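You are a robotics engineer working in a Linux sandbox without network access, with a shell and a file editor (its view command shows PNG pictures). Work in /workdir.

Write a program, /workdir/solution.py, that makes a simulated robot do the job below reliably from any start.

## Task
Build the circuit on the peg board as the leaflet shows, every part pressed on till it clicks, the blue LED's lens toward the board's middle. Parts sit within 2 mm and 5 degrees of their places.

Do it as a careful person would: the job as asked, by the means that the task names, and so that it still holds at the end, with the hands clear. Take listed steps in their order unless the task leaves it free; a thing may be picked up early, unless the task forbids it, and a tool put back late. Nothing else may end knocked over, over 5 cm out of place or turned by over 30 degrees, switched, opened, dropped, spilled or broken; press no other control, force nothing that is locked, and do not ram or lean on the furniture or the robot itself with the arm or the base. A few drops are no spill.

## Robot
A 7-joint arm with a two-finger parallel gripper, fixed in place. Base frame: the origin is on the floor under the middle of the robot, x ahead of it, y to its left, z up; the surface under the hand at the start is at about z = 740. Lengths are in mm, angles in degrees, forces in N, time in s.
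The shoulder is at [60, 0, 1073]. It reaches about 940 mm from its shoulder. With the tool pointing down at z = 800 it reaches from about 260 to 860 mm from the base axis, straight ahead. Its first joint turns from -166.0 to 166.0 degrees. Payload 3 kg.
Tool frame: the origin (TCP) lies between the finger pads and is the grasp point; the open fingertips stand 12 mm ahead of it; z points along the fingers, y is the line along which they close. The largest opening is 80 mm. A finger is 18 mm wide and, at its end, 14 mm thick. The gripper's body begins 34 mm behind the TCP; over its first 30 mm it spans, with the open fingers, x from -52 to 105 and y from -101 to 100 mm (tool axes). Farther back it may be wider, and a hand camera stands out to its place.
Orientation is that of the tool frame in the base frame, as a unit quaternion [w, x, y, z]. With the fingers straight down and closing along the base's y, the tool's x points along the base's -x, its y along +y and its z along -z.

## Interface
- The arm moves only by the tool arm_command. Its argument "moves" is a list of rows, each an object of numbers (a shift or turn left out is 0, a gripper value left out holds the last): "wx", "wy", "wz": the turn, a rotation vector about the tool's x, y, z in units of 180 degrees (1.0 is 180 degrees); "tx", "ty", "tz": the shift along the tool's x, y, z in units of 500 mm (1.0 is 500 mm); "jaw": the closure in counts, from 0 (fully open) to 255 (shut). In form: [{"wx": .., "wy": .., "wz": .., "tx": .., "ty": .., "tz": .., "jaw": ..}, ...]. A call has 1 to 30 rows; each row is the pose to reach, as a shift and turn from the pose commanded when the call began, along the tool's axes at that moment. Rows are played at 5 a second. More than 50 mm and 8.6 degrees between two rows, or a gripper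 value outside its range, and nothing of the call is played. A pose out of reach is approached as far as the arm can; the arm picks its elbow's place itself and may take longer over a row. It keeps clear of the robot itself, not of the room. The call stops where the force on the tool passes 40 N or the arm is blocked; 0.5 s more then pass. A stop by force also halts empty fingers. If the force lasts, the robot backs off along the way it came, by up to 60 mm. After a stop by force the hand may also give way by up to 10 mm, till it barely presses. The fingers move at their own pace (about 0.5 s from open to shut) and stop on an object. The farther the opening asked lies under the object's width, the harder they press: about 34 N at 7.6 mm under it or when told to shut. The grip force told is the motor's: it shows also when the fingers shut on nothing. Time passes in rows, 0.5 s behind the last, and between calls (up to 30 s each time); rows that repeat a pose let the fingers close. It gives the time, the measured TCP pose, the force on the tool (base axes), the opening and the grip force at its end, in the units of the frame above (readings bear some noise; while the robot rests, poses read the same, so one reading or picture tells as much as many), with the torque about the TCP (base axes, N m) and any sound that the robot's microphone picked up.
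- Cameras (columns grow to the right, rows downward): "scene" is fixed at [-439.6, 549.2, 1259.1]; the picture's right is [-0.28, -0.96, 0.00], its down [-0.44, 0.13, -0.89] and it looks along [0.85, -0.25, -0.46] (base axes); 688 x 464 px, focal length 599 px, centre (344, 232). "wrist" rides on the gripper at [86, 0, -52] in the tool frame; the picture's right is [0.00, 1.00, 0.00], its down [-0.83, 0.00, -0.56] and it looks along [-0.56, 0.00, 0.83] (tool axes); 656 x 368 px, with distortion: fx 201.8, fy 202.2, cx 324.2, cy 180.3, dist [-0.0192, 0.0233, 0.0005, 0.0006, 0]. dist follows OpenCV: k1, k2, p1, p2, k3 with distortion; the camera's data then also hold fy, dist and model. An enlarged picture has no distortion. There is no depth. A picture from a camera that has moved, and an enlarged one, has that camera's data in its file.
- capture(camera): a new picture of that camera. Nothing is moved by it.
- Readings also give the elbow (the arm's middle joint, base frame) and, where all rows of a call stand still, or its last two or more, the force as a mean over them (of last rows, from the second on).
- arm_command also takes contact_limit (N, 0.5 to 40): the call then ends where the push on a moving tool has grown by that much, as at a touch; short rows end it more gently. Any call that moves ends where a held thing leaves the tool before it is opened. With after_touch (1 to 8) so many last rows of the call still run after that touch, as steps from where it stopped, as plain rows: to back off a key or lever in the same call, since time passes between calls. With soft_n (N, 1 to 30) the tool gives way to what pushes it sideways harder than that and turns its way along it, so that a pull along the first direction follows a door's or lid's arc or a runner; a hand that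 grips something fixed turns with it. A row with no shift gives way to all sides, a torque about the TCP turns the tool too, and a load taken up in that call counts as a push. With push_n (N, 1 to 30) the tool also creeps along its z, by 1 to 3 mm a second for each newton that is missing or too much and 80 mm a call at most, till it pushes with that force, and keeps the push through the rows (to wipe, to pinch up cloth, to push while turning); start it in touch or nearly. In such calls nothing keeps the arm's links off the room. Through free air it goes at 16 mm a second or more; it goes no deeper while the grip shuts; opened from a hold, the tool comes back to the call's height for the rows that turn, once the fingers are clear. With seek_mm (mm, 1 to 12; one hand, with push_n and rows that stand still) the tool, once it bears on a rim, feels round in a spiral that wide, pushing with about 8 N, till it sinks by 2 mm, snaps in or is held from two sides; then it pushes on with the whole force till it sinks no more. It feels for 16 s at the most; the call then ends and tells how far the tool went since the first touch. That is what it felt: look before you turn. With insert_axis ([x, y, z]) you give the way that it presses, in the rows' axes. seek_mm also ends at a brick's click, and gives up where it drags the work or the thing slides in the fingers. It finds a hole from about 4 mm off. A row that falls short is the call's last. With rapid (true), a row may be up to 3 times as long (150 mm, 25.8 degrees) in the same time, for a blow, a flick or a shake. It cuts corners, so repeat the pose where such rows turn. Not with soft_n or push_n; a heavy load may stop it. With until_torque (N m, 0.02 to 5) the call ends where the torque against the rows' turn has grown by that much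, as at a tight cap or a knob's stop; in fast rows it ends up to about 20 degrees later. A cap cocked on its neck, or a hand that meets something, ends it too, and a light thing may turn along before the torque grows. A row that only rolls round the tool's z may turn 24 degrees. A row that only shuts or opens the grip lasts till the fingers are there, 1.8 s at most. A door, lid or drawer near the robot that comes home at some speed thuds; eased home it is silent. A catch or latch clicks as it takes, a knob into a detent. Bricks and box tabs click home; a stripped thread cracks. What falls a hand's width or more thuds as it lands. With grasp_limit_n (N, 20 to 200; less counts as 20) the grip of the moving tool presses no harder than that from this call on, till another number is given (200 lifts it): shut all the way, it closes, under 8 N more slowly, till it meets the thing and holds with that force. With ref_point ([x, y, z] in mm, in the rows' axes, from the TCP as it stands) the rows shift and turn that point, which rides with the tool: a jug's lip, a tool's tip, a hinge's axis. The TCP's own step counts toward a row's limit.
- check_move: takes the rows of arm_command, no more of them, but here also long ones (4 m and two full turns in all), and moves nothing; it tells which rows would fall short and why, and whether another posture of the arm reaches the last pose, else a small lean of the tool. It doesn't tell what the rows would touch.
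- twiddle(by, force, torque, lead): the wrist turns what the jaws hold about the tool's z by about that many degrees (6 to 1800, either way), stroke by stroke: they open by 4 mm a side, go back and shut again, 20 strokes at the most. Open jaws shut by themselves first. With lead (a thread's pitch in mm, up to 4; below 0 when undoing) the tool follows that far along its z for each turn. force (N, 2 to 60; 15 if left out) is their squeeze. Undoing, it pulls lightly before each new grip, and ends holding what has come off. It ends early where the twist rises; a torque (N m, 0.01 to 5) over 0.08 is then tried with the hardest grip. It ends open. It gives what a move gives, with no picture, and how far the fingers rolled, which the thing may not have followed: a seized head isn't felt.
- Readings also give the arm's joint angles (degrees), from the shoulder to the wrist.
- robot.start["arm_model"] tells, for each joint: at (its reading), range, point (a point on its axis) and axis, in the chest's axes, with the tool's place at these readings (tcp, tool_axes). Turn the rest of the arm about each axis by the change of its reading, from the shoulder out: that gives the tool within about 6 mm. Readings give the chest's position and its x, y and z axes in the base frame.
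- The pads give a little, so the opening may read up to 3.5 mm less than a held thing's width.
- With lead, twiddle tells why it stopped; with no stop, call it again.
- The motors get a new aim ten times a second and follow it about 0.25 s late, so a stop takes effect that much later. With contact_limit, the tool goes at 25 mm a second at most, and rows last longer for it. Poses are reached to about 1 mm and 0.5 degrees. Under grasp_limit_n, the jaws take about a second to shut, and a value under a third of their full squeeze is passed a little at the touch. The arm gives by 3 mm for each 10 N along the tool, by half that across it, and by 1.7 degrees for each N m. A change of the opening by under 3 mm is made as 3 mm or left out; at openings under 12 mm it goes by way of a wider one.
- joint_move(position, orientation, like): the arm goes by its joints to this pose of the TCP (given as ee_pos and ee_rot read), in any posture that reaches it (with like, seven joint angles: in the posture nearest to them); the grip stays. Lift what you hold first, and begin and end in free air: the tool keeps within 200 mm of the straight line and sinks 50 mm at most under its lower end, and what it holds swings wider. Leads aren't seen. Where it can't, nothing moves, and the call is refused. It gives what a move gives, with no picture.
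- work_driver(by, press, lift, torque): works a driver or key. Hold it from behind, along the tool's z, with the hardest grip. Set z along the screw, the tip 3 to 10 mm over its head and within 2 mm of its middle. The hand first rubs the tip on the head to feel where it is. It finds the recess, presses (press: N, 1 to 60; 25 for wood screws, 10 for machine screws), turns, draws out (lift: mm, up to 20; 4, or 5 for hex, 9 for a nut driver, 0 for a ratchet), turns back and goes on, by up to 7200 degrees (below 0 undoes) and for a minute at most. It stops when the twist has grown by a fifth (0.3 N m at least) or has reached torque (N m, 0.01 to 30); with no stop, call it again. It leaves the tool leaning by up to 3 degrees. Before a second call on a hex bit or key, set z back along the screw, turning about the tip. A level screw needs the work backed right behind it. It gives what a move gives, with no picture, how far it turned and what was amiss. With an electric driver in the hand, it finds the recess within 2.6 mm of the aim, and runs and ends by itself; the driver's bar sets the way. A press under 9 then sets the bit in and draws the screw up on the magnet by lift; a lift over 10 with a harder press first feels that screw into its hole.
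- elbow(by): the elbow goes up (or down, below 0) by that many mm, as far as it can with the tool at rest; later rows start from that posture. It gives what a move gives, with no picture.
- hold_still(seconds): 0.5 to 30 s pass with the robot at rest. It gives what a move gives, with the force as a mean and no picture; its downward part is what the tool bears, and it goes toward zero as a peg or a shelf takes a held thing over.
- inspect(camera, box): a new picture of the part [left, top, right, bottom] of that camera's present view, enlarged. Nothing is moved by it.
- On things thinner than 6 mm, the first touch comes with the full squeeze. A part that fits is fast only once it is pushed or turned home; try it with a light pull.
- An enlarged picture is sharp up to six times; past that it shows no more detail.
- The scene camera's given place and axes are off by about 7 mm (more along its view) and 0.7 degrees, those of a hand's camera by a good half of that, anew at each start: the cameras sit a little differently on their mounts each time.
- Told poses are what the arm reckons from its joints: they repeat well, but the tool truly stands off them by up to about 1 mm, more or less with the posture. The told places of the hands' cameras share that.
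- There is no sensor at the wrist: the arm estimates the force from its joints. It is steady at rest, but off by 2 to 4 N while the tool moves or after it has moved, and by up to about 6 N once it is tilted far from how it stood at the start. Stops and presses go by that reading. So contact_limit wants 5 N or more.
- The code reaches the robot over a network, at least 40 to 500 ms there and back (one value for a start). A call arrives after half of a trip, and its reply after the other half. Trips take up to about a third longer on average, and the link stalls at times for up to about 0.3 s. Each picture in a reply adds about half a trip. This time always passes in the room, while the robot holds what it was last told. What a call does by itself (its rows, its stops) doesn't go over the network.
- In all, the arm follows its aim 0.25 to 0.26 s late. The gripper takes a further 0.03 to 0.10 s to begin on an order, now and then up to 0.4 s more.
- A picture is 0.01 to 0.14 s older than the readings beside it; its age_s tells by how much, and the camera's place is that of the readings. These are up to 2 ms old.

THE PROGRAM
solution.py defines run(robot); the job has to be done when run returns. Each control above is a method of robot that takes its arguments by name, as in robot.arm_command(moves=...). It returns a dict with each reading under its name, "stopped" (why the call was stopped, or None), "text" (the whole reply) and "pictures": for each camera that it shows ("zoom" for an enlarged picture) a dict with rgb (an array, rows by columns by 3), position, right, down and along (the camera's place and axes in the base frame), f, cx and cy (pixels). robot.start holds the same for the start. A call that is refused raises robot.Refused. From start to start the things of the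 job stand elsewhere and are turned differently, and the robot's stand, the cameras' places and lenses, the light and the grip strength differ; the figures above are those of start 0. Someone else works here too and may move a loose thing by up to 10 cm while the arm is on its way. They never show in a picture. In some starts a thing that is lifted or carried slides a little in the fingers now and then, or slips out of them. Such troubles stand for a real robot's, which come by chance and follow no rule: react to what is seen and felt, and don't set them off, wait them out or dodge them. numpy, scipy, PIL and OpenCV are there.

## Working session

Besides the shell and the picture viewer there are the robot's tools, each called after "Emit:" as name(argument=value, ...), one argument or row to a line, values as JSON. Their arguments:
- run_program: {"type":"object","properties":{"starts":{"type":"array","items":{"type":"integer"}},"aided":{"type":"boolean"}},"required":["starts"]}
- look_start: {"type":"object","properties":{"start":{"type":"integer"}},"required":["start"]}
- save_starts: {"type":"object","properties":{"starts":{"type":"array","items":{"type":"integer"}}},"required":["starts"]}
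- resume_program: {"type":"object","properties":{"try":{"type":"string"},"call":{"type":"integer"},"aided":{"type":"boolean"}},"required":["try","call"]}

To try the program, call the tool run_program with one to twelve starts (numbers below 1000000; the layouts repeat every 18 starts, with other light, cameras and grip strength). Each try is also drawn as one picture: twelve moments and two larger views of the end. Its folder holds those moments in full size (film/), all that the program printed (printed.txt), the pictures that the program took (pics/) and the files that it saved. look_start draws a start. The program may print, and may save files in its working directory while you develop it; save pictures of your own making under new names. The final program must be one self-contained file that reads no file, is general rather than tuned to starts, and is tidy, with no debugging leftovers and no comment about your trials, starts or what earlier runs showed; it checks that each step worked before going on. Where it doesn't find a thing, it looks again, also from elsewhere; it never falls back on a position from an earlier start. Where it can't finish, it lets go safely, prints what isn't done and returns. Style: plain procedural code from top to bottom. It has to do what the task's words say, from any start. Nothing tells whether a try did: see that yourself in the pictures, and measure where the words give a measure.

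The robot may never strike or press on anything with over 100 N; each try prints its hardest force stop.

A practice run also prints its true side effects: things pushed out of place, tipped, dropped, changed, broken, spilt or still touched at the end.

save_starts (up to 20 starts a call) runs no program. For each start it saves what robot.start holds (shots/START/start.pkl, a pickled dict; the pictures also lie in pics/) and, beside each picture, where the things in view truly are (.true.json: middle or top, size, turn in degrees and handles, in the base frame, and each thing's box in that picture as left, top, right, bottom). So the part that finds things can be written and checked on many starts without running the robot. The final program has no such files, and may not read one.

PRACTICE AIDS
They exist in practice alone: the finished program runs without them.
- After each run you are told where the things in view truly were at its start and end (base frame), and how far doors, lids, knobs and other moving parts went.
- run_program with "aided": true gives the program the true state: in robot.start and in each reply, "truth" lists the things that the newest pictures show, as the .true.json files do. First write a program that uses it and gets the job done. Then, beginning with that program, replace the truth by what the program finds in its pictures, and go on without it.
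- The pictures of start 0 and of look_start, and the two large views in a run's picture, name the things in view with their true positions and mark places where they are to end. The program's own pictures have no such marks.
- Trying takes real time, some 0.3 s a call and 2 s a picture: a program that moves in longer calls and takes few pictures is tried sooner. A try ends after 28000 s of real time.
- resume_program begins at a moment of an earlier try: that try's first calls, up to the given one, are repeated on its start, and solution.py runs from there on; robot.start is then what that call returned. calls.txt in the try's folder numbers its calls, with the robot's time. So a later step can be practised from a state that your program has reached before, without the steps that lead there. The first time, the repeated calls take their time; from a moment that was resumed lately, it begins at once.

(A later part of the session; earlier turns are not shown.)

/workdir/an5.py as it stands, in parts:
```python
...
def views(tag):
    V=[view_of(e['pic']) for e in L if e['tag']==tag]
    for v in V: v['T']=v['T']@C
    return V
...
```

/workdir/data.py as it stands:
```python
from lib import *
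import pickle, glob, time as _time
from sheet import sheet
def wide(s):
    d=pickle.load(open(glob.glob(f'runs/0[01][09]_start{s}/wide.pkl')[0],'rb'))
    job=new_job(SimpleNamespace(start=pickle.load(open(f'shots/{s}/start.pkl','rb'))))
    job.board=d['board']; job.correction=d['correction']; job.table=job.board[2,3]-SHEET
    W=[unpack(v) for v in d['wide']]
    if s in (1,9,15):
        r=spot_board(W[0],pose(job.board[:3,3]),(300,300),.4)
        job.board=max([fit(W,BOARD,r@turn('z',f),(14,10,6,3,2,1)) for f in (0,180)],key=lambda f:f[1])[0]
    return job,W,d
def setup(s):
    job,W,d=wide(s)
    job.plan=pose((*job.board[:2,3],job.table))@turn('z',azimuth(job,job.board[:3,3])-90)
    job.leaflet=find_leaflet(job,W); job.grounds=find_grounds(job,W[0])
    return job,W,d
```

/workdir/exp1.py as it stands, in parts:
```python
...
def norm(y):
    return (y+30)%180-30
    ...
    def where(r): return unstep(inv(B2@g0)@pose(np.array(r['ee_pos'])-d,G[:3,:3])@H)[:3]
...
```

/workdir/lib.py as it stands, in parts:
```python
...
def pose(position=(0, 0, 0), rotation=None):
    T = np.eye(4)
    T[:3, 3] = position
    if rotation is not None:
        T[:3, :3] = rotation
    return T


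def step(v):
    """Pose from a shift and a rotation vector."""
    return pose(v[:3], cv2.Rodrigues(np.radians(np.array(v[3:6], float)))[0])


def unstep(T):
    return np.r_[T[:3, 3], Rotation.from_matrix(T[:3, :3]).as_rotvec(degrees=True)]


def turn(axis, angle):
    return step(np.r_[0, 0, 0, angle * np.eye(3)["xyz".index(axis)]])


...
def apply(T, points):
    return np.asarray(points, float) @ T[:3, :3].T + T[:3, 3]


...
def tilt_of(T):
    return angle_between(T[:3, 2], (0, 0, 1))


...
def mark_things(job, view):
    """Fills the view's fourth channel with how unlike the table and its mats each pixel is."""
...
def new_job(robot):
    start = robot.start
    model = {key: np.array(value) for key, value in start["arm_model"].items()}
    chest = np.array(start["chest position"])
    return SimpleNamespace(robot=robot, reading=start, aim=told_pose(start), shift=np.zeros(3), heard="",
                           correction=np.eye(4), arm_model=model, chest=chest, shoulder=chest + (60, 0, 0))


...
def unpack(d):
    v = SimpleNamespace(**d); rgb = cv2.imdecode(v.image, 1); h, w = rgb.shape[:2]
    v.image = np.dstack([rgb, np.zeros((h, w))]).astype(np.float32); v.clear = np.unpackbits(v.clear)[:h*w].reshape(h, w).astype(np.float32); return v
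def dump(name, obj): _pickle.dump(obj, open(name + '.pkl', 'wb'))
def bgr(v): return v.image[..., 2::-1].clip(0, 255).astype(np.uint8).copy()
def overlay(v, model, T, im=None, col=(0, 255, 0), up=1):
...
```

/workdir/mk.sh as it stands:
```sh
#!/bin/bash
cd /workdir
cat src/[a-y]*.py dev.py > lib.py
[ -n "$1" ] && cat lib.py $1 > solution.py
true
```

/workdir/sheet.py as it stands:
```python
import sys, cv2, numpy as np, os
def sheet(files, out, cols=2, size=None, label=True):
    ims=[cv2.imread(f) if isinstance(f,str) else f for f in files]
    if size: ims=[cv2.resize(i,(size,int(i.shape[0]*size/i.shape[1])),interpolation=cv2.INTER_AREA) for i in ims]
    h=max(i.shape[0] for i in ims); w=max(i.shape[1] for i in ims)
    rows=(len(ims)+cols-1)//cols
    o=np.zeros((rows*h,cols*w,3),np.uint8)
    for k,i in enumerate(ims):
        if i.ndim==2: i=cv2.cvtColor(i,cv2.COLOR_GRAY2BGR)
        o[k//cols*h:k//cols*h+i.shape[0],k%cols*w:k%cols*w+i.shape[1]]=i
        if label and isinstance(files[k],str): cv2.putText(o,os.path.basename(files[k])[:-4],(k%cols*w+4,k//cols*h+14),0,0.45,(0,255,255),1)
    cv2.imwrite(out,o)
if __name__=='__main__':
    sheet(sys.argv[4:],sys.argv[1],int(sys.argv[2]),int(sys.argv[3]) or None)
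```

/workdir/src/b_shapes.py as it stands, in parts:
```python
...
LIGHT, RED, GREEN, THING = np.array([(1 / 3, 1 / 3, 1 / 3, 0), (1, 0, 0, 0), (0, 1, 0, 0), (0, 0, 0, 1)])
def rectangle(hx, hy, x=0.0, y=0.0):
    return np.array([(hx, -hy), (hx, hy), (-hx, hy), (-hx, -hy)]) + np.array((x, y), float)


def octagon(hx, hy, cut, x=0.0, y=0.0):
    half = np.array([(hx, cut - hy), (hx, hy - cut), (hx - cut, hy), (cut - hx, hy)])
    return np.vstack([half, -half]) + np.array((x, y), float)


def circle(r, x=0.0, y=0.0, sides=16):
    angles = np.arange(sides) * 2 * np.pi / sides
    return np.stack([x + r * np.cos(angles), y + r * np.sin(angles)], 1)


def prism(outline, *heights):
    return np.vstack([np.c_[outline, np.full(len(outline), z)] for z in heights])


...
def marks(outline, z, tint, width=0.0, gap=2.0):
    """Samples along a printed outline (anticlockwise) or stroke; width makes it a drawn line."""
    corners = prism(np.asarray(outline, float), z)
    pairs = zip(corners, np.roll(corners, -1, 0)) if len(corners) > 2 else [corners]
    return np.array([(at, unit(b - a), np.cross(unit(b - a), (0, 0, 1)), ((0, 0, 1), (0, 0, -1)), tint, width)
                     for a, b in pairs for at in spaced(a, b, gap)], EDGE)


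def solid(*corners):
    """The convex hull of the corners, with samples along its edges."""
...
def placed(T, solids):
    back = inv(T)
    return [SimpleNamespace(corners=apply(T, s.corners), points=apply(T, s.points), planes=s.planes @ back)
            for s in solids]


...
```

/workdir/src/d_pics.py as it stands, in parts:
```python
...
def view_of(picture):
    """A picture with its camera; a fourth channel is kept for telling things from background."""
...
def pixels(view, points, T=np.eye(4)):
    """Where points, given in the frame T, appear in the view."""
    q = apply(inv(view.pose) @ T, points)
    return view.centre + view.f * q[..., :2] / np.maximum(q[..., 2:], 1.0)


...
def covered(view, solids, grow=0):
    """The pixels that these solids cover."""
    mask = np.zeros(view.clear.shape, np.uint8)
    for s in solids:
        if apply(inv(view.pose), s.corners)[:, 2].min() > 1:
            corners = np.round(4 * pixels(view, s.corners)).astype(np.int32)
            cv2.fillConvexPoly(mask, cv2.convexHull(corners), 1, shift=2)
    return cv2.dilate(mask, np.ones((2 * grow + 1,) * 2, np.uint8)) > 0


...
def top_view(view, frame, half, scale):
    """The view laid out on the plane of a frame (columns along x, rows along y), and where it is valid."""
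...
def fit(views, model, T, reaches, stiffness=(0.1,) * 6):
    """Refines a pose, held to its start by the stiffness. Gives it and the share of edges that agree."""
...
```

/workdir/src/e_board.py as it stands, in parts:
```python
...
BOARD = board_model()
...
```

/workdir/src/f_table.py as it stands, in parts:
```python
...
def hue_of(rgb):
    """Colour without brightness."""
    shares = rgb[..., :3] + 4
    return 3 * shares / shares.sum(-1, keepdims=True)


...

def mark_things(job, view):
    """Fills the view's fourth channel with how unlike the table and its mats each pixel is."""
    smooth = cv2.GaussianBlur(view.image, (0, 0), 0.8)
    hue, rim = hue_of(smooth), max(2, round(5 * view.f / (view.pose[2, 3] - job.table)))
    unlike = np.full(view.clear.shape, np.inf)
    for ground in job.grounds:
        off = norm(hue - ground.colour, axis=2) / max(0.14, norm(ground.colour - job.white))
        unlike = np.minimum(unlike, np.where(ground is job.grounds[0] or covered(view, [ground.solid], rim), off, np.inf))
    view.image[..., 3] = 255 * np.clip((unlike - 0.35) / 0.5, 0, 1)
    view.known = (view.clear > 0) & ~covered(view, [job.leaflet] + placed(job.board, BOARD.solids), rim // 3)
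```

View /workdir/start0/pics/000_scene.png

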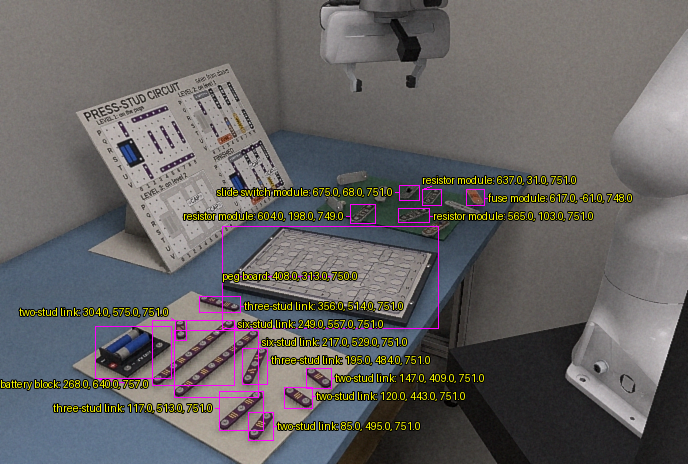

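```bash
cd /workdir && cat >> data.py <<'EOF'
def scan(s):
    d=pickle.load(open(sorted(glob.glob(f'runs/01[1-9]_start{s}/scan.pkl'))[-1],'rb'))
    job=new_job(SimpleNamespace(start=pickle.load(open(f'shots/{s}/start.pkl','rb'))))
    vars(job).update(d['state'])
    W=[unpack(v) for v in d['wide']]
    S=[(t,h,[unpack(v) for v in vs]) for t,h,vs in d['scans']]
    for v in W+[v for _,_,vs in S for v in vs]: mark_things(job,v)
    return job,W,S
EOF
cat > t7.py <<'EOF'
from data import *
import sys
job,W,S=scan(int(sys.argv[1]))
ims=[]
for t,h,vs in S:
    print(t,h,[round(v.f) for v in vs])
    ims+= [bgr(vs[0])]
sheet(ims,'view/a.png',3)
EOF
python t7.py 6
```

```text
[134.35 621.21 750.02] [101.51 126.09] [354, 353]
[193.17 671.26 750.02] [ 90.9  112.95] [361, 361]
[174.21 462.98 750.02] [72.21 72.7 ] [370, 370]
[280.97 701.55 750.02] [ 86.64 106.3 ] [363, 361]
[258.62 593.33 750.02] [62.95 97.47] [461, 472]
[603.7  217.56 750.02] [ 92.06 121.6 ] [363, 363]
[493.98 209.97 750.02] [90.53 61.36] [352, 353]
[699.04 266.19 750.02] [94.32 93.92] [349, 349]
[621.11 114.78 750.02] [101.18  86.4 ] [343, 343]
```

View /workdir/view/a.png

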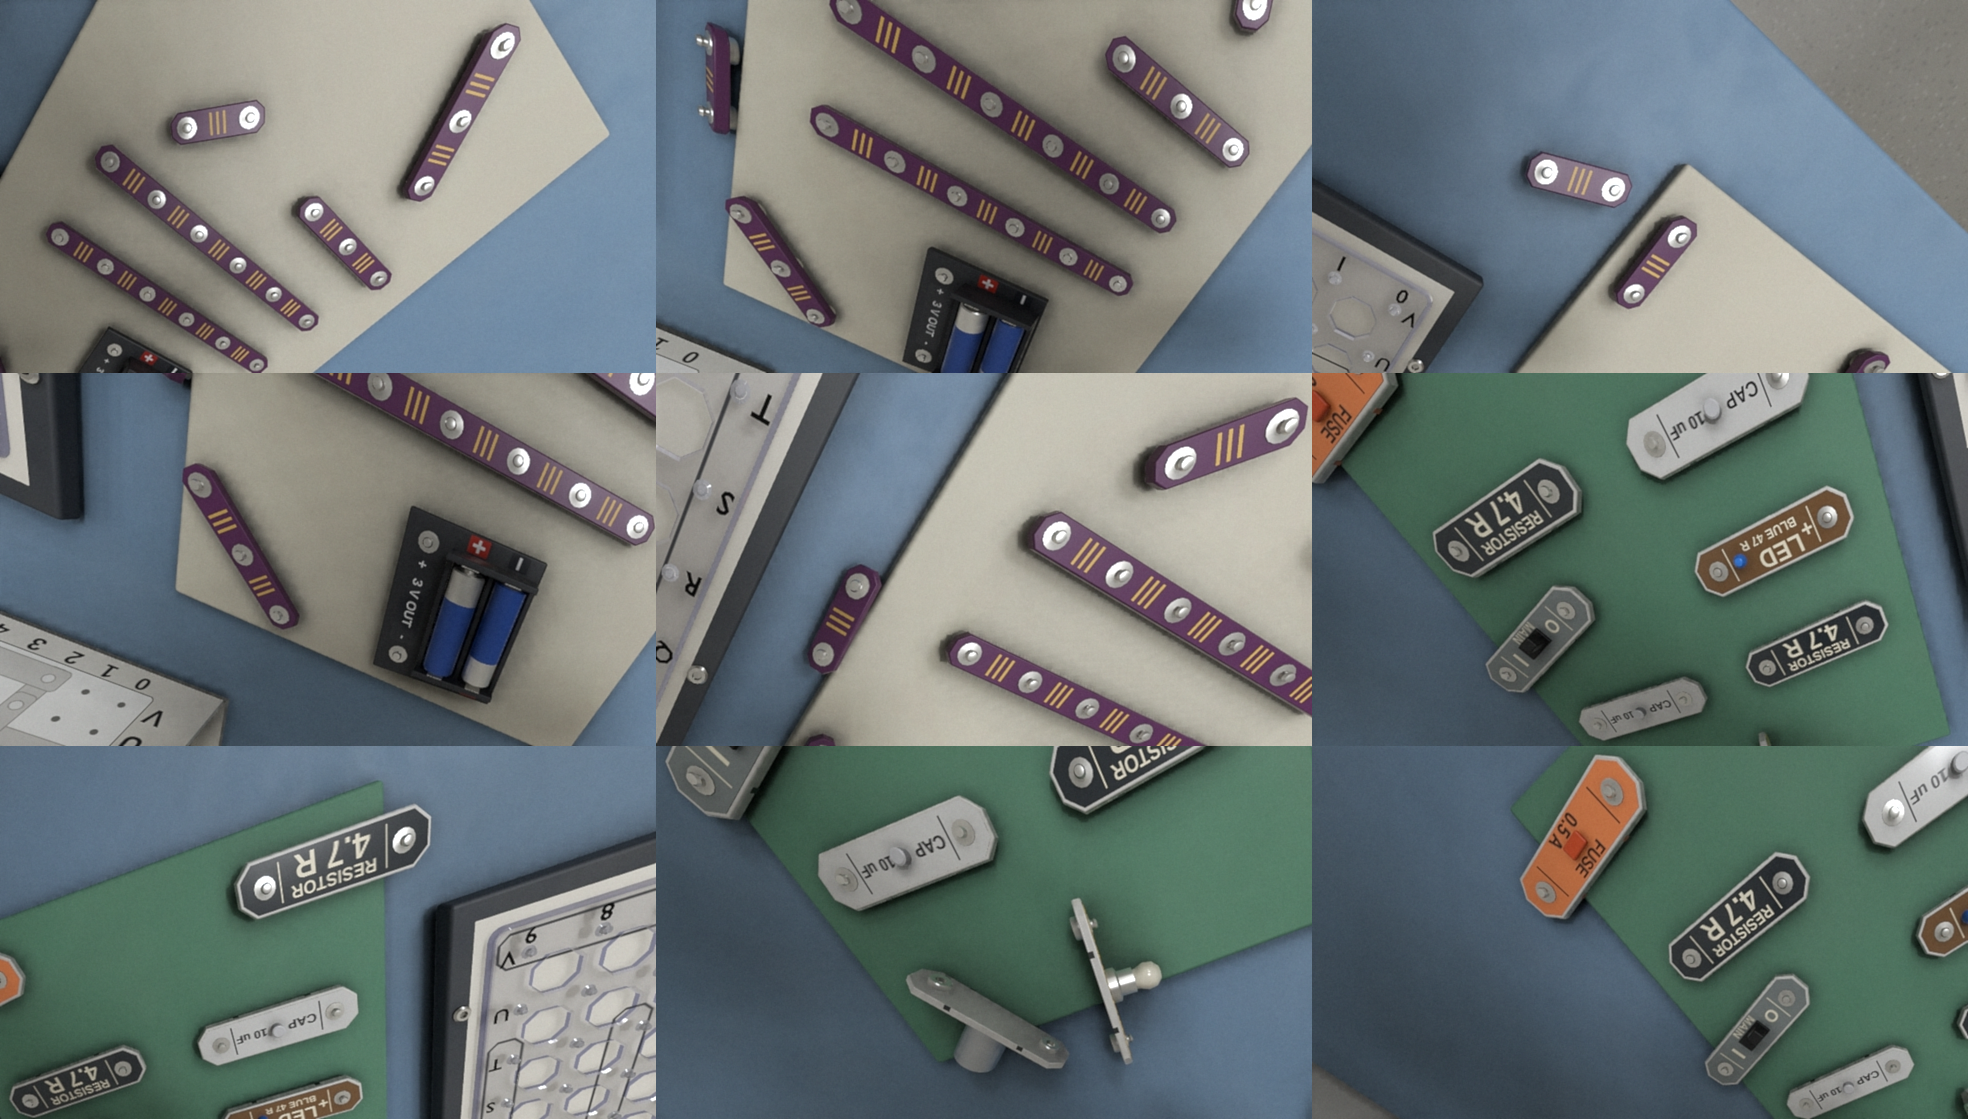

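```bash
cd /workdir && python - <<'EOF'
import pickle
d=pickle.load(open('runs/005_start0/log.pkl','rb'))
print(type(d),len(d))
x=d[19]
print(type(x), x.keys() if isinstance(x,dict) else [type(i) for i in x])
for k,v in (x.items() if isinstance(x,dict) else enumerate(x)): print(k, getattr(v,'shape',v))
EOF
ls runs/005_start0/pics | head -5; sed -n 1,40p vis.py
```

```text
<class 'list'> 52
<class 'dict'> dict_keys(['tag', 'pic', 'ee_pos', 'ee_rot', 'q', 'cmd'])
tag bat
pic {'position': array([264.2, 622. , 934.6]), 'right': array([-0.6834,  0.7299,  0.0036]), 'down': array([0.7297, 0.6831, 0.0287]), 'along': array([ 0.0185,  0.0222, -0.9996]), 'f': 643.1, 'cx': 292.0, 'cy': 150.8, 'age_s': 0.025, 'rgb': array([[[169, 160, 145],
        [170, 162, 148],
        [168, 161, 149],
        ...,
        [111, 131, 151],
        [113, 132, 150],
        [114, 133, 153]],

       [[167, 159, 144],
        [168, 161, 146],
        [166, 160, 146],
        ...,
        [110, 130, 150],
        [113, 131, 151],
        [116, 135, 154]],

       [[165, 159, 143],
        [168, 162, 147],
        [167, 161, 146],
        ...,
        [112, 131, 151],
        [111, 131, 150],
        [112, 132, 150]],

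       ...,

       [[ 32,  35,  36],
        [ 33,  35,  37],
        [ 35,  36,  37],
        ...,
        [193, 196, 197],
        [195, 198, 199],
        [194, 197, 198]],

       [[ 33,  34,  37],
        [ 34,  36,  38],
        [ 36,  37,  38],
        ...,
        [192, 196, 197],
        [194, 195, 198],
        [195, 196, 197]],

       [[ 31,  32,  36],
        [ 34,  35,  37],
        [ 35,  35,  38],
        ...,
        [191, 194, 196],
        [191, 193, 195],
        [194, 196, 197]]], shape=(373, 656, 3), dtype=uint8)}
ee_pos [296.1, 652.1, 843.2]
ee_rot [-0.261, -0.354, 0.892, -0.102]
q [54.7, 77.3, 37.4, 31.6, -20.7, 105.5, 30.9]
cmd (array([298.42081448, 668.36786844, 843.77794369]), array([[-0.6063197 , -0.68199836, -0.4089678 ],
       [-0.56540226,  0.7313537 , -0.38136864],
       [ 0.5591929 ,  0.        , -0.82903757]]))
000_scene.json
000_scene.png
000_wrist.json
000_wrist.png
002_zoom.json
import numpy as np, cv2
from scipy.spatial.transform import Rotation as Rot
from scipy.optimize import least_squares

def pose(p=(0,0,0), R=None):
    T = np.eye(4); T[:3,3] = p
    if R is not None: T[:3,:3] = R
    return T
def turn(axis, deg): return pose(R=Rot.from_euler(axis, deg, degrees=True).as_matrix())
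def step(v): return pose(v[:3], Rot.from_rotvec(v[3:6], degrees=True).as_matrix())
def unstep(T): return np.r_[T[:3,3], Rot.from_matrix(T[:3,:3]).as_rotvec(degrees=True)]
inv = np.linalg.inv
def apply(T, P): return np.asarray(P, float) @ T[:3,:3].T + T[:3,3]
def view_of(pic):
    A = np.stack([pic['right'], pic['down'], pic['along']], 1)
    return dict(T=pose(pic['position'], Rot.from_matrix(A).as_matrix()), f=pic['f'], c=np.array([pic['cx'], pic['cy']])-.5, rgb=pic['rgb'], img=pic['rgb'].astype(np.float32))
def pixels(view, M, P):
    Q = apply(M, P)
    return view['c'] + view['f'] * Q[...,:2] / np.maximum(Q[...,2:], 1e-3)
def sample(img, uv):
    uv = uv.astype(np.float32)
    return cv2.remap(img, uv[...,0], uv[...,1], cv2.INTER_LINEAR, borderMode=cv2.BORDER_REPLICATE)

GREY = (1/3, 1/3, 1/3); RED = (1,0,0); GREEN = (0,1,0); BLUE = (0,0,1)
def edges(poly, z, tint, width=0., gap=2., closed=True, margin=0.6):
    """rows: point, outward normal, tint (inside minus outside), line width"""
    poly = np.asarray(poly, float); out = []
    for a, b in zip(poly, np.roll(poly, -1, 0)) if closed else zip(poly[:-1], poly[1:]):
        L = np.linalg.norm(b - a); t = (b - a) / L
        n = max(1, int((L - 2*margin) / gap + 0.5))
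        for k in range(n):
            p = a + t * (margin + (L - 2*margin) * (k + .5) / n)
            out.append([*p, z, t[0], t[1], 0, t[1], -t[0], 0, *tint, width])
    return np.array(out)
def octagon(hx, hy, c, at=(0,0)):
    return np.array([(hx,-hy+c),(hx,hy-c),(hx-c,hy),(-hx+c,hy),(-hx,hy-c),(-hx,-hy+c),(-hx+c,-hy),(hx-c,-hy)]) + at
def box2(hx, hy, at=(0,0)): return np.array([(hx,-hy),(hx,hy),(-hx,hy),(-hx,-hy)]) + np.array(at,float)
def ring(r, at, z, tint, n=16):
    a = (np.arange(n)+.5) * 2*np.pi/n
    return np.array([[at[0]+r*np.cos(t), at[1]+r*np.sin(t), z, -np.sin(t), np.cos(t), 0, np.cos(t), np.sin(t), 0, *tint, 0] for t in a])
```

```bash
cd /workdir && cat >> data.py <<'EOF'
def closeups():
    d=pickle.load(open('runs/005_start0/log.pkl','rb')); out={}
    for x in d[19:]:
        v=view_of(x['pic']); v.pose=v.told@step([1.842,2.18,1.394,-0.557,0.28,-0.109]); out.setdefault(x['tag'],[]).append(v)
    return out
EOF
python - <<'EOF'
from data import *
C=closeups(); print(C.keys())
sheet([bgr(v) for k in C if any(k.startswith(s) for s in ('bat','switch','lamp','motor')) for v in C[k]],'view/a.png',3)
EOF
```

```text
dict_keys(['bat', 'six', 'three', 'two', 'switch', 'fuse', 'res', 'led', 'cap', 'lamp', 'motor'])
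```

View /workdir/view/a.png

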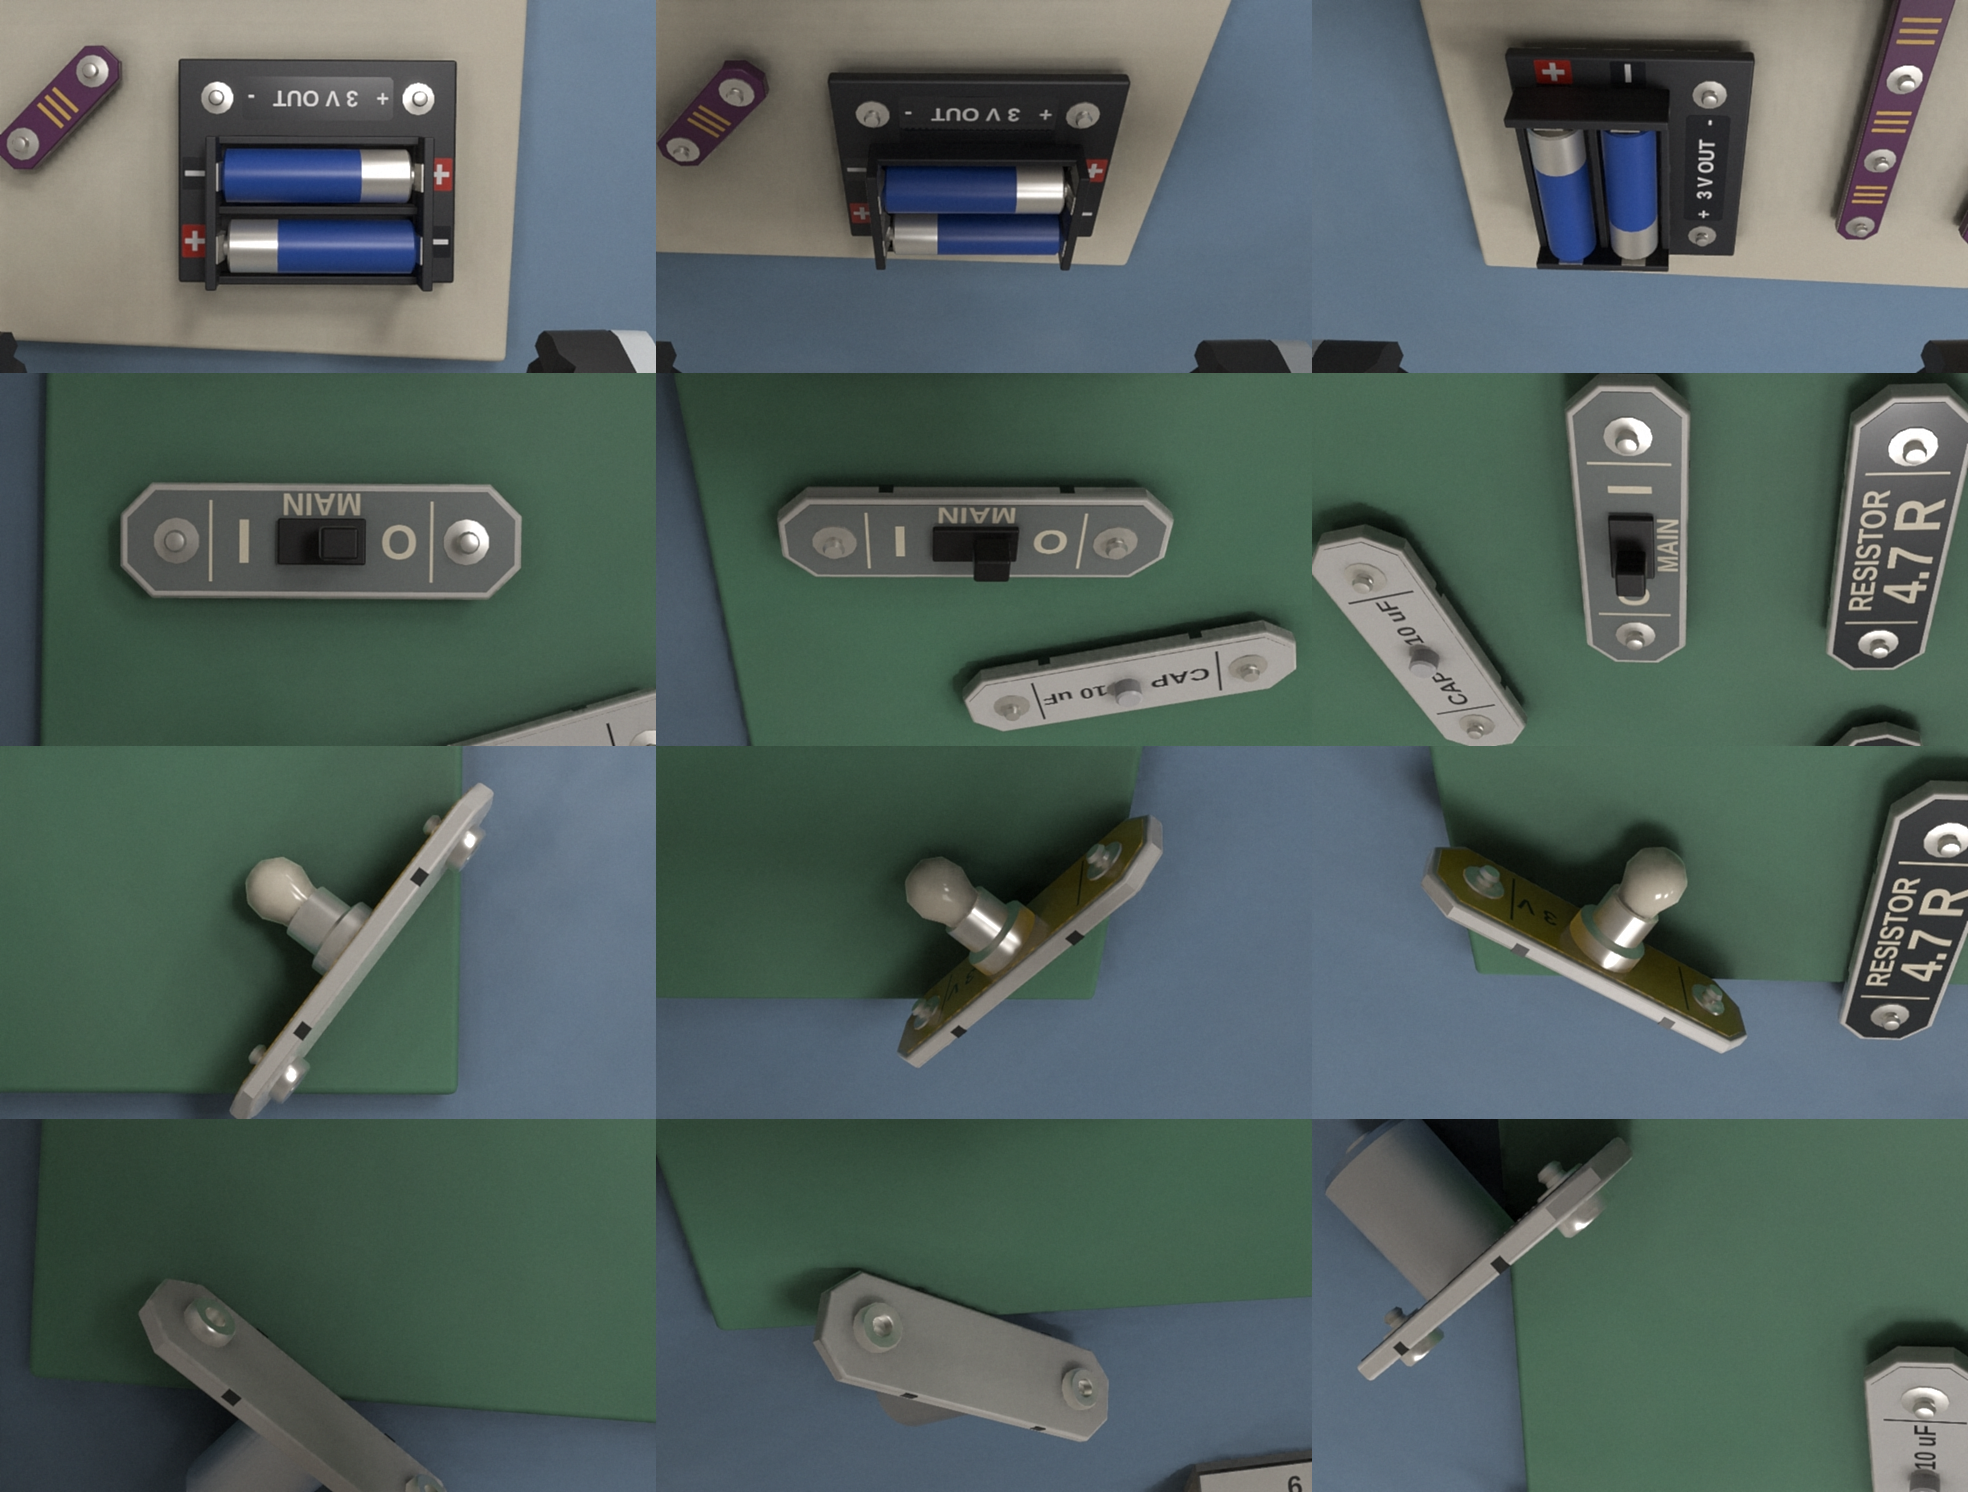

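```bash
cd /workdir && cat > src/h_parts.py <<'EOF'


# ---------------------------------------------------------------- the parts
# A part's frame lies on its top face midway between its end studs, x along the row of studs.

PLATE, FOOT = 4.2, 7.35  # the plate's underside, and the sockets' rims, below the top face


def kind_of(name, studs, outline, printed, *mounted):
    """A kind of part: its solids, and the edges that show it by its outline, its print, or both."""
    solids = [solid(prism(outline, 0, -PLATE)), *mounted]
    solids += [solid(prism(circle(4.4, x, sides=10), -PLATE, -FOOT)) for x in studs]
    solids += [solid(prism(circle(1.85, x, sides=6), 0, 2.8)) for x in studs]
    contour, printed = np.concatenate([s.edges for s in solids]), np.concatenate(printed)
    return SimpleNamespace(name=name, solids=solids, half=np.ptp(outline, axis=0) / 2, middle=outline.mean(0),
                           contour=SimpleNamespace(solids=solids, edges=contour),
                           print=SimpleNamespace(solids=solids, edges=printed),
                           edges=np.concatenate([contour, printed]))


def link(name, count):
    studs = 28 * (np.arange(count) - (count - 1) / 2)
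    printed = [marks(circle(4.48, x), 0.3, GREEN) for x in studs]
    printed += [marks([(x + d, -3.5), (x + d, 3.5)], 0, GREEN, 1.0) for x in studs[:-1] for d in (11, 14, 17)]
    return kind_of(name, studs, octagon(studs[-1] + 7.1, 6.5, 3.5), printed)


def module(name, label, ink, *mounted):
    """A grey plate with a label; the tint label tells it from the plate, and ink its lines from it."""
    printed = [marks([(x, -7.5), (x, 7.5)], 0, ink, 0.6, 1.2) for x in (-21.41, 21.41)]
    if label is not None:
        printed += [marks(circle(4.44, x), 0.57, -label) for x in (-28, 28)] + [marks(octagon(37.55, 9.75, 5.4), 0, label)]
    return kind_of(name, (-28, 28), octagon(39, 11, 6), printed, *mounted)


def column(*rings, x=0.0):
    return solid(*(prism(circle(r, x, sides=12), z) for r, z in rings))


BLUE = np.array((0, 0, 1, 0))
KINDS = {kind.name: kind for kind in (
    link("two-stud link", 2), link("three-stud link", 3), link("six-stud link", 6),
    module("resistor", -LIGHT, LIGHT),
    module("switch", -RED, LIGHT, solid(prism(rectangle(8.4, 4.4), 0, 3)), solid(prism(rectangle(6.8, 3), 3, 10))),
    module("fuse", -BLUE, -RED, solid(prism(rectangle(5, 3), 0, 4))),
    module("LED", -BLUE, LIGHT, column((2.6, 0), (2.6, 5), x=16)),
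    module("capacitor", None, -LIGHT, column((2.6, 0), (2.6, 7))),
    module("lamp", -BLUE, -RED, column((6.5, 0), (6.5, 4.5)), column((5, 4.5), (5, 13)),
           column((3.8, 13), (5.7, 18), (5.4, 22), (2.5, 25))),
    module("motor", -LIGHT, LIGHT, column((11, 0), (11, 25))),
    kind_of("battery", (-28, 28), rectangle(39, 31.5, 0, 20.5),
            [marks(circle(4.44, x), 0.57, LIGHT) for x in (-28, 28)]
            + [marks(rectangle(3, 4.6, x, y), 0, RED) for x, y in ((-35, 21.5), (35, 40.5))],
            solid(prism(rectangle(29.6, 20, 0, 31.3), 0, 13.6))))}
EOF
./mk.sh && cat > t8.py <<'EOF'
from data import *
job,W,S=scan(6)
C=closeups()
j0,W0,_=setup(0)
for k in C:
    for v in C[k]: mark_things(j0,v)
def blob(views,z=752):
    c=views[0].pose; p=c[:3,3]+c[:3,2]*(z-c[2,3])/c[2,2]
    F=pose(p); m=np.min([np.where(va,im[...,3],255) for im,va in (top_view(v,F,(90,90),1) for v in views)],0)>128
    m&=top_view(views[0],F,(90,90),1)[1]
    n,lab,st,cen=cv2.connectedComponentsWithStats(cv2.morphologyEx(m.astype(np.uint8),cv2.MORPH_OPEN,np.ones((3,3))))
    k=1+np.argmin(norm(cen[1:]-90,axis=1)+1000*(st[1:,4]<200))
    P=np.argwhere(lab==k)[:,::-1]-90.
    (cx,cy),(w,h),a=cv2.minAreaRect(P.astype(np.float32))
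    return F@pose((cx,cy,0))@turn('z',a+(90 if h>w else 0)),(w,h)
names=dict(bat='battery',six='six-stud link',three='three-stud link',two='two-stud link',switch='switch',fuse='fuse',res='resistor',led='LED',cap='capacitor',lamp='lamp',motor='motor')
out={}
for k,vs in C.items():
    T,sz=blob(vs); K=KINDS[names[k]]
    t0=_time.time()
    fits=[fit(vs,K.contour,T@turn('z',f)@turn('x',r)@pose((0,-K.middle[1],0)),(8,5,3,2,1,.6)) for f in (0,180) for r in ((0,) if k not in('lamp','motor') else (95,))]
    T,sh=max(fits,key=lambda f:f[1])
    T2,sh2=fit(vs,K.print,T,(1.5,.8,.5))
    print(k,np.round(sz),T[:3,3],round(tilt_of(T),1),round(sh,2),'print',unstep(inv(T)@T2),round(sh2,2),round(_time.time()-t0,2))
    out[k]=T
pickle.dump(out,open('/tmp/cl.pkl','wb'))
ims=[]
for k in ('bat','switch','fuse','led','cap','lamp','motor'):
    for v in C[k][1:]:
        im=overlay(v,KINDS[names[k]],out[k]); ims.append(im)
sheet(ims,'view/a.png',3,560)
EOF
python t8.py
```

```text
Traceback (most recent call last):
  File "/workdir/t8.py", line 20, in <module>
    t0=_time.time()
       ^^^^^
NameError: name '_time' is not defined
```

```bash
cd /workdir && sed -i 's/import pickle, glob, time as _time/import pickle, glob, time, sys, json/' data.py && sed -i 's/_time\./time./g' t8.py && python t8.py
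```

```text
bat [ 9. 24.] [283.44 654.94 751.07] 6.1 0.54 print [-0.45  0.53  1.01 -2.78  1.21  0.44] 0.31 0.05
six [13. 24.] [249.86 557.64 753.66] 2.0 0.97 print [ 0.02  0.17  0.28 -3.54 -0.   -0.  ] 1.0 0.05
three [13. 24.] [204.81 479.47 753.68] 0.5 0.7 print [ 0.33 -0.02  0.01 -4.01  0.1  -0.08] 0.26 0.04
two [25. 13.] [147.5  409.42 753.63] 1.1 0.68 print [-0.01  0.29  0.24 -0.36  0.33  0.2 ] 1.0 0.03
switch [23. 78.] [674.97  68.22 753.95] 2.6 0.91 print [-0.04  0.05 -0.13 -3.15 -0.52  0.16] 1.0 0.04
fuse [20. 75.] [617.77 -61.07 750.73] 1.9 0.91 print [ 0.09  0.08 -0.09 -2.76 -0.19  0.1 ] 0.99 0.04
res [22. 48.] [559.11 118.58 754.3 ] 2.4 0.58 print [-0.39 -0.01 -0.18 -2.76 -0.24 -0.03] 0.49 0.04
led [22. 78.] [499.53  83.86 753.33] 1.8 0.78 print [ 0.02  0.29  0.15 -2.41 -0.45  0.31] 0.82 0.04
cap [23. 78.] [681.32 129.89 753.83] 2.3 0.96 print [ 0.04  0.42 -0.11 -2.19  0.05 -0.05] 1.0 0.04
lamp [23. 12.] [657.5  234.74 754.  ] 97.0 0.13 print [ 1.09 -1.28 -0.34  1.2  -0.36 -0.87] 0.22 0.05
motor [30. 50.] [776.93 167.52 757.42] 106.0 0.59 print [-0.81  6.29 -0.17 -0.36  0.05  7.86] 0.57 0.04
```

```bash
cd /workdir && python - <<'EOF'
import re
s=open('src/f_table.py').read()
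old=s[s.index('def mark_things'):]
new='''def mark_things(job, view):
    """Fills the view's fourth channel with how unlike the table and its mats each pixel is."""
    smooth = cv2.GaussianBlur(view.image, (0, 0), 0.8)
    hue, shade = hue_of(smooth), smooth[..., :3].mean(2)
    rim = max(2, round(5 * view.f / (view.pose[2, 3] - job.table)))
    view.known = (view.clear > 0) & ~covered(view, [job.leaflet] + placed(job.board, BOARD.solids), rim // 3)
    unlike = np.full(view.clear.shape, np.inf)
    for ground in job.grounds:
        there = covered(view, [ground.solid], rim) | (ground is job.grounds[0])
        off = norm(hue - ground.colour, axis=2) / max(0.14, norm(ground.colour - job.white))
        bare = there & view.known & (off < 0.3)
        if bare.sum() > 500 and norm(ground.colour - job.white) < 0.14:
            off = np.maximum(off, 1.9 - 3.3 * shade / np.median(shade[bare]))
        unlike = np.minimum(unlike, np.where(there, off, np.inf))
    view.image[..., 3] = 255 * np.clip((unlike - 0.35) / 0.5, 0, 1)
'''
open('src/f_table.py','w').write(s.replace(old,new))
EOF
./mk.sh; cat > t7.py <<'EOF'
from data import *
ims=[]
for s,idx in ((6,(3,7)),(13,(0,1,2,3)),(17,(0,-1))):
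    job,W,S=scan(s)
    for i in idx:
        v=S[i][2][1]; ims+=[bgr(v),(v.image[...,3]*np.where(v.known,1,.5)).astype(np.uint8)]
sheet(ims,'view/a.png',4,420)
EOF
python t7.py
```

```text
(no output)
```

View /workdir/view/a.png

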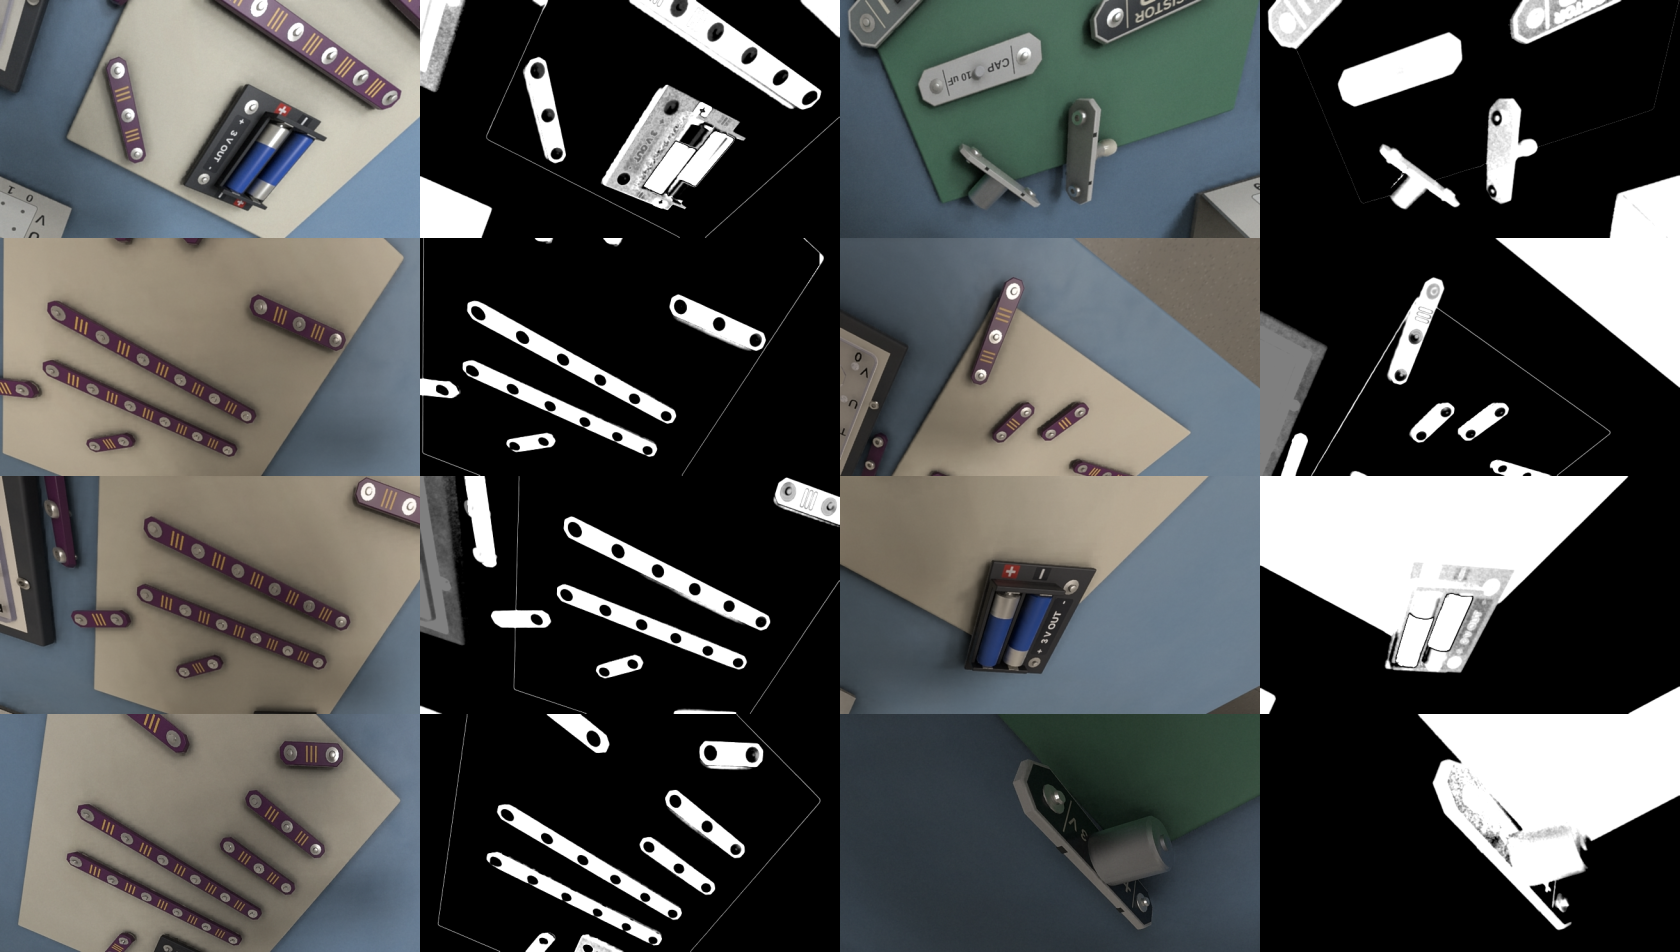

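```bash
cd /workdir && python - <<'EOF'
s=open('src/d_pics.py').read()
old=s[s.index("        if apply(inv(view.pose), s.corners)[:, 2].min() > 1:"):s.index("    return cv2.dilate(mask, np.ones((2 * grow + 1,) * 2, np.uint8)) > 0")]
new='''        ahead = s.points[apply(inv(view.pose), s.points)[:, 2] > 10]
        if len(ahead):
            cv2.fillConvexPoly(mask, cv2.convexHull(np.round(4 * pixels(view, ahead)).astype(np.int32)), 1, shift=2)
'''
s=s.replace(old,new)
open('src/d_pics.py','w').write(s)
s=open('src/f_table.py').read()
old=s[s.index('def mark_things'):]
new='''def mark_things(job, view):
    """Fills the view's fourth channel with how unlike the table and its mats each pixel is."""
    smooth = cv2.GaussianBlur(view.image, (0, 0), 0.8)
    hue, shade = hue_of(smooth), smooth[..., :3].mean(2)
    scale = view.f / (view.pose[2, 3] - job.table)
    view.known = (view.clear > 0) & ~covered(view, [job.leaflet] + placed(job.board, BOARD.solids), round(scale))
    view.known &= covered(view, [job.grounds[0].solid])
    unlike = np.full(view.clear.shape, np.inf)
    for ground in job.grounds:
        there = covered(view, [ground.solid], round(5 * scale)) | (ground is job.grounds[0])
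        vivid = norm(ground.colour - job.white)
        off = norm(hue - ground.colour, axis=2) / max(0.14, vivid)
        bare = there & view.known & (off < 0.3)
        if vivid < 0.14 and bare.sum() > 500:
            off = np.maximum(off, 1.7 - 3.3 * shade / np.median(shade[bare]))
        unlike = np.minimum(unlike, np.where(there, off, np.inf))
    thing = cv2.morphologyEx(np.clip((unlike - 0.35) / 0.5, 0, 1), cv2.MORPH_OPEN, np.ones((3, 3)))
    _, labels, sizes, _ = cv2.connectedComponentsWithStats((thing < 0.6).astype(np.uint8), connectivity=4)
    holes = (labels > 0) & (sizes[labels, 4] < 250 * scale ** 2)
    view.image[..., 3] = 255 * np.maximum(thing, cv2.dilate(holes.astype(np.uint8), np.ones((3, 3))))
'''
open('src/f_table.py','w').write(s.replace(old,new))
EOF
./mk.sh; python t7.py; python t8.py
```

```text
bat [62. 77.] [283.89 654.18 751.28] 3.3 0.57 print [-0.26 -0.55 -1.35  3.12  1.94 -1.65] 0.26 0.06
six [ 13. 149.] [249.88 557.61 753.67] 1.9 0.96 print [ 0.06  0.17  0.27 -3.43  0.03 -0.01] 1.0 0.07
three [13. 70.] [195.   484.59 753.64] 0.2 0.94 print [-0.02  0.03  0.28 -0.47 -0.17 -0.02] 1.0 0.05
two [42. 13.] [147.58 409.51 752.86] 8.1 0.77 print [-0.15  0.36  0.97 -7.2  -1.14  0.14] 1.0 0.04
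switch [23. 78.] [674.97  68.21 753.95] 2.6 0.91 print [-0.03  0.05 -0.13 -3.14 -0.5   0.15] 1.0 0.06
fuse [20. 75.] [617.76 -61.07 750.73] 1.9 0.9 print [ 0.09  0.08 -0.1  -2.74 -0.19  0.1 ] 0.99 0.05
res [22. 57.] [565.3  103.04 754.3 ] 2.8 0.92 print [-0.05 -0.01 -0.27 -3.11 -0.44  0.13] 1.0 0.05
led [22. 78.] [499.54  83.86 753.33] 1.8 0.78 print [ 0.02  0.29  0.15 -2.4  -0.45  0.3 ] 0.82 0.05
cap [23. 78.] [681.32 129.89 753.83] 2.3 0.96 print [ 0.05  0.42 -0.11 -2.18  0.06 -0.06] 1.0 0.05
lamp [23. 12.] [652.41 233.07 752.86] 101.4 0.12 print [ 1.92  1.36  1.    5.72  0.06 -5.33] 0.12 0.06
motor [30. 63.] [776.88 167.86 757.48] 105.9 0.67 print [-7.53 15.04  0.04 -0.24 -0.07 14.91] 0.57 0.06
```

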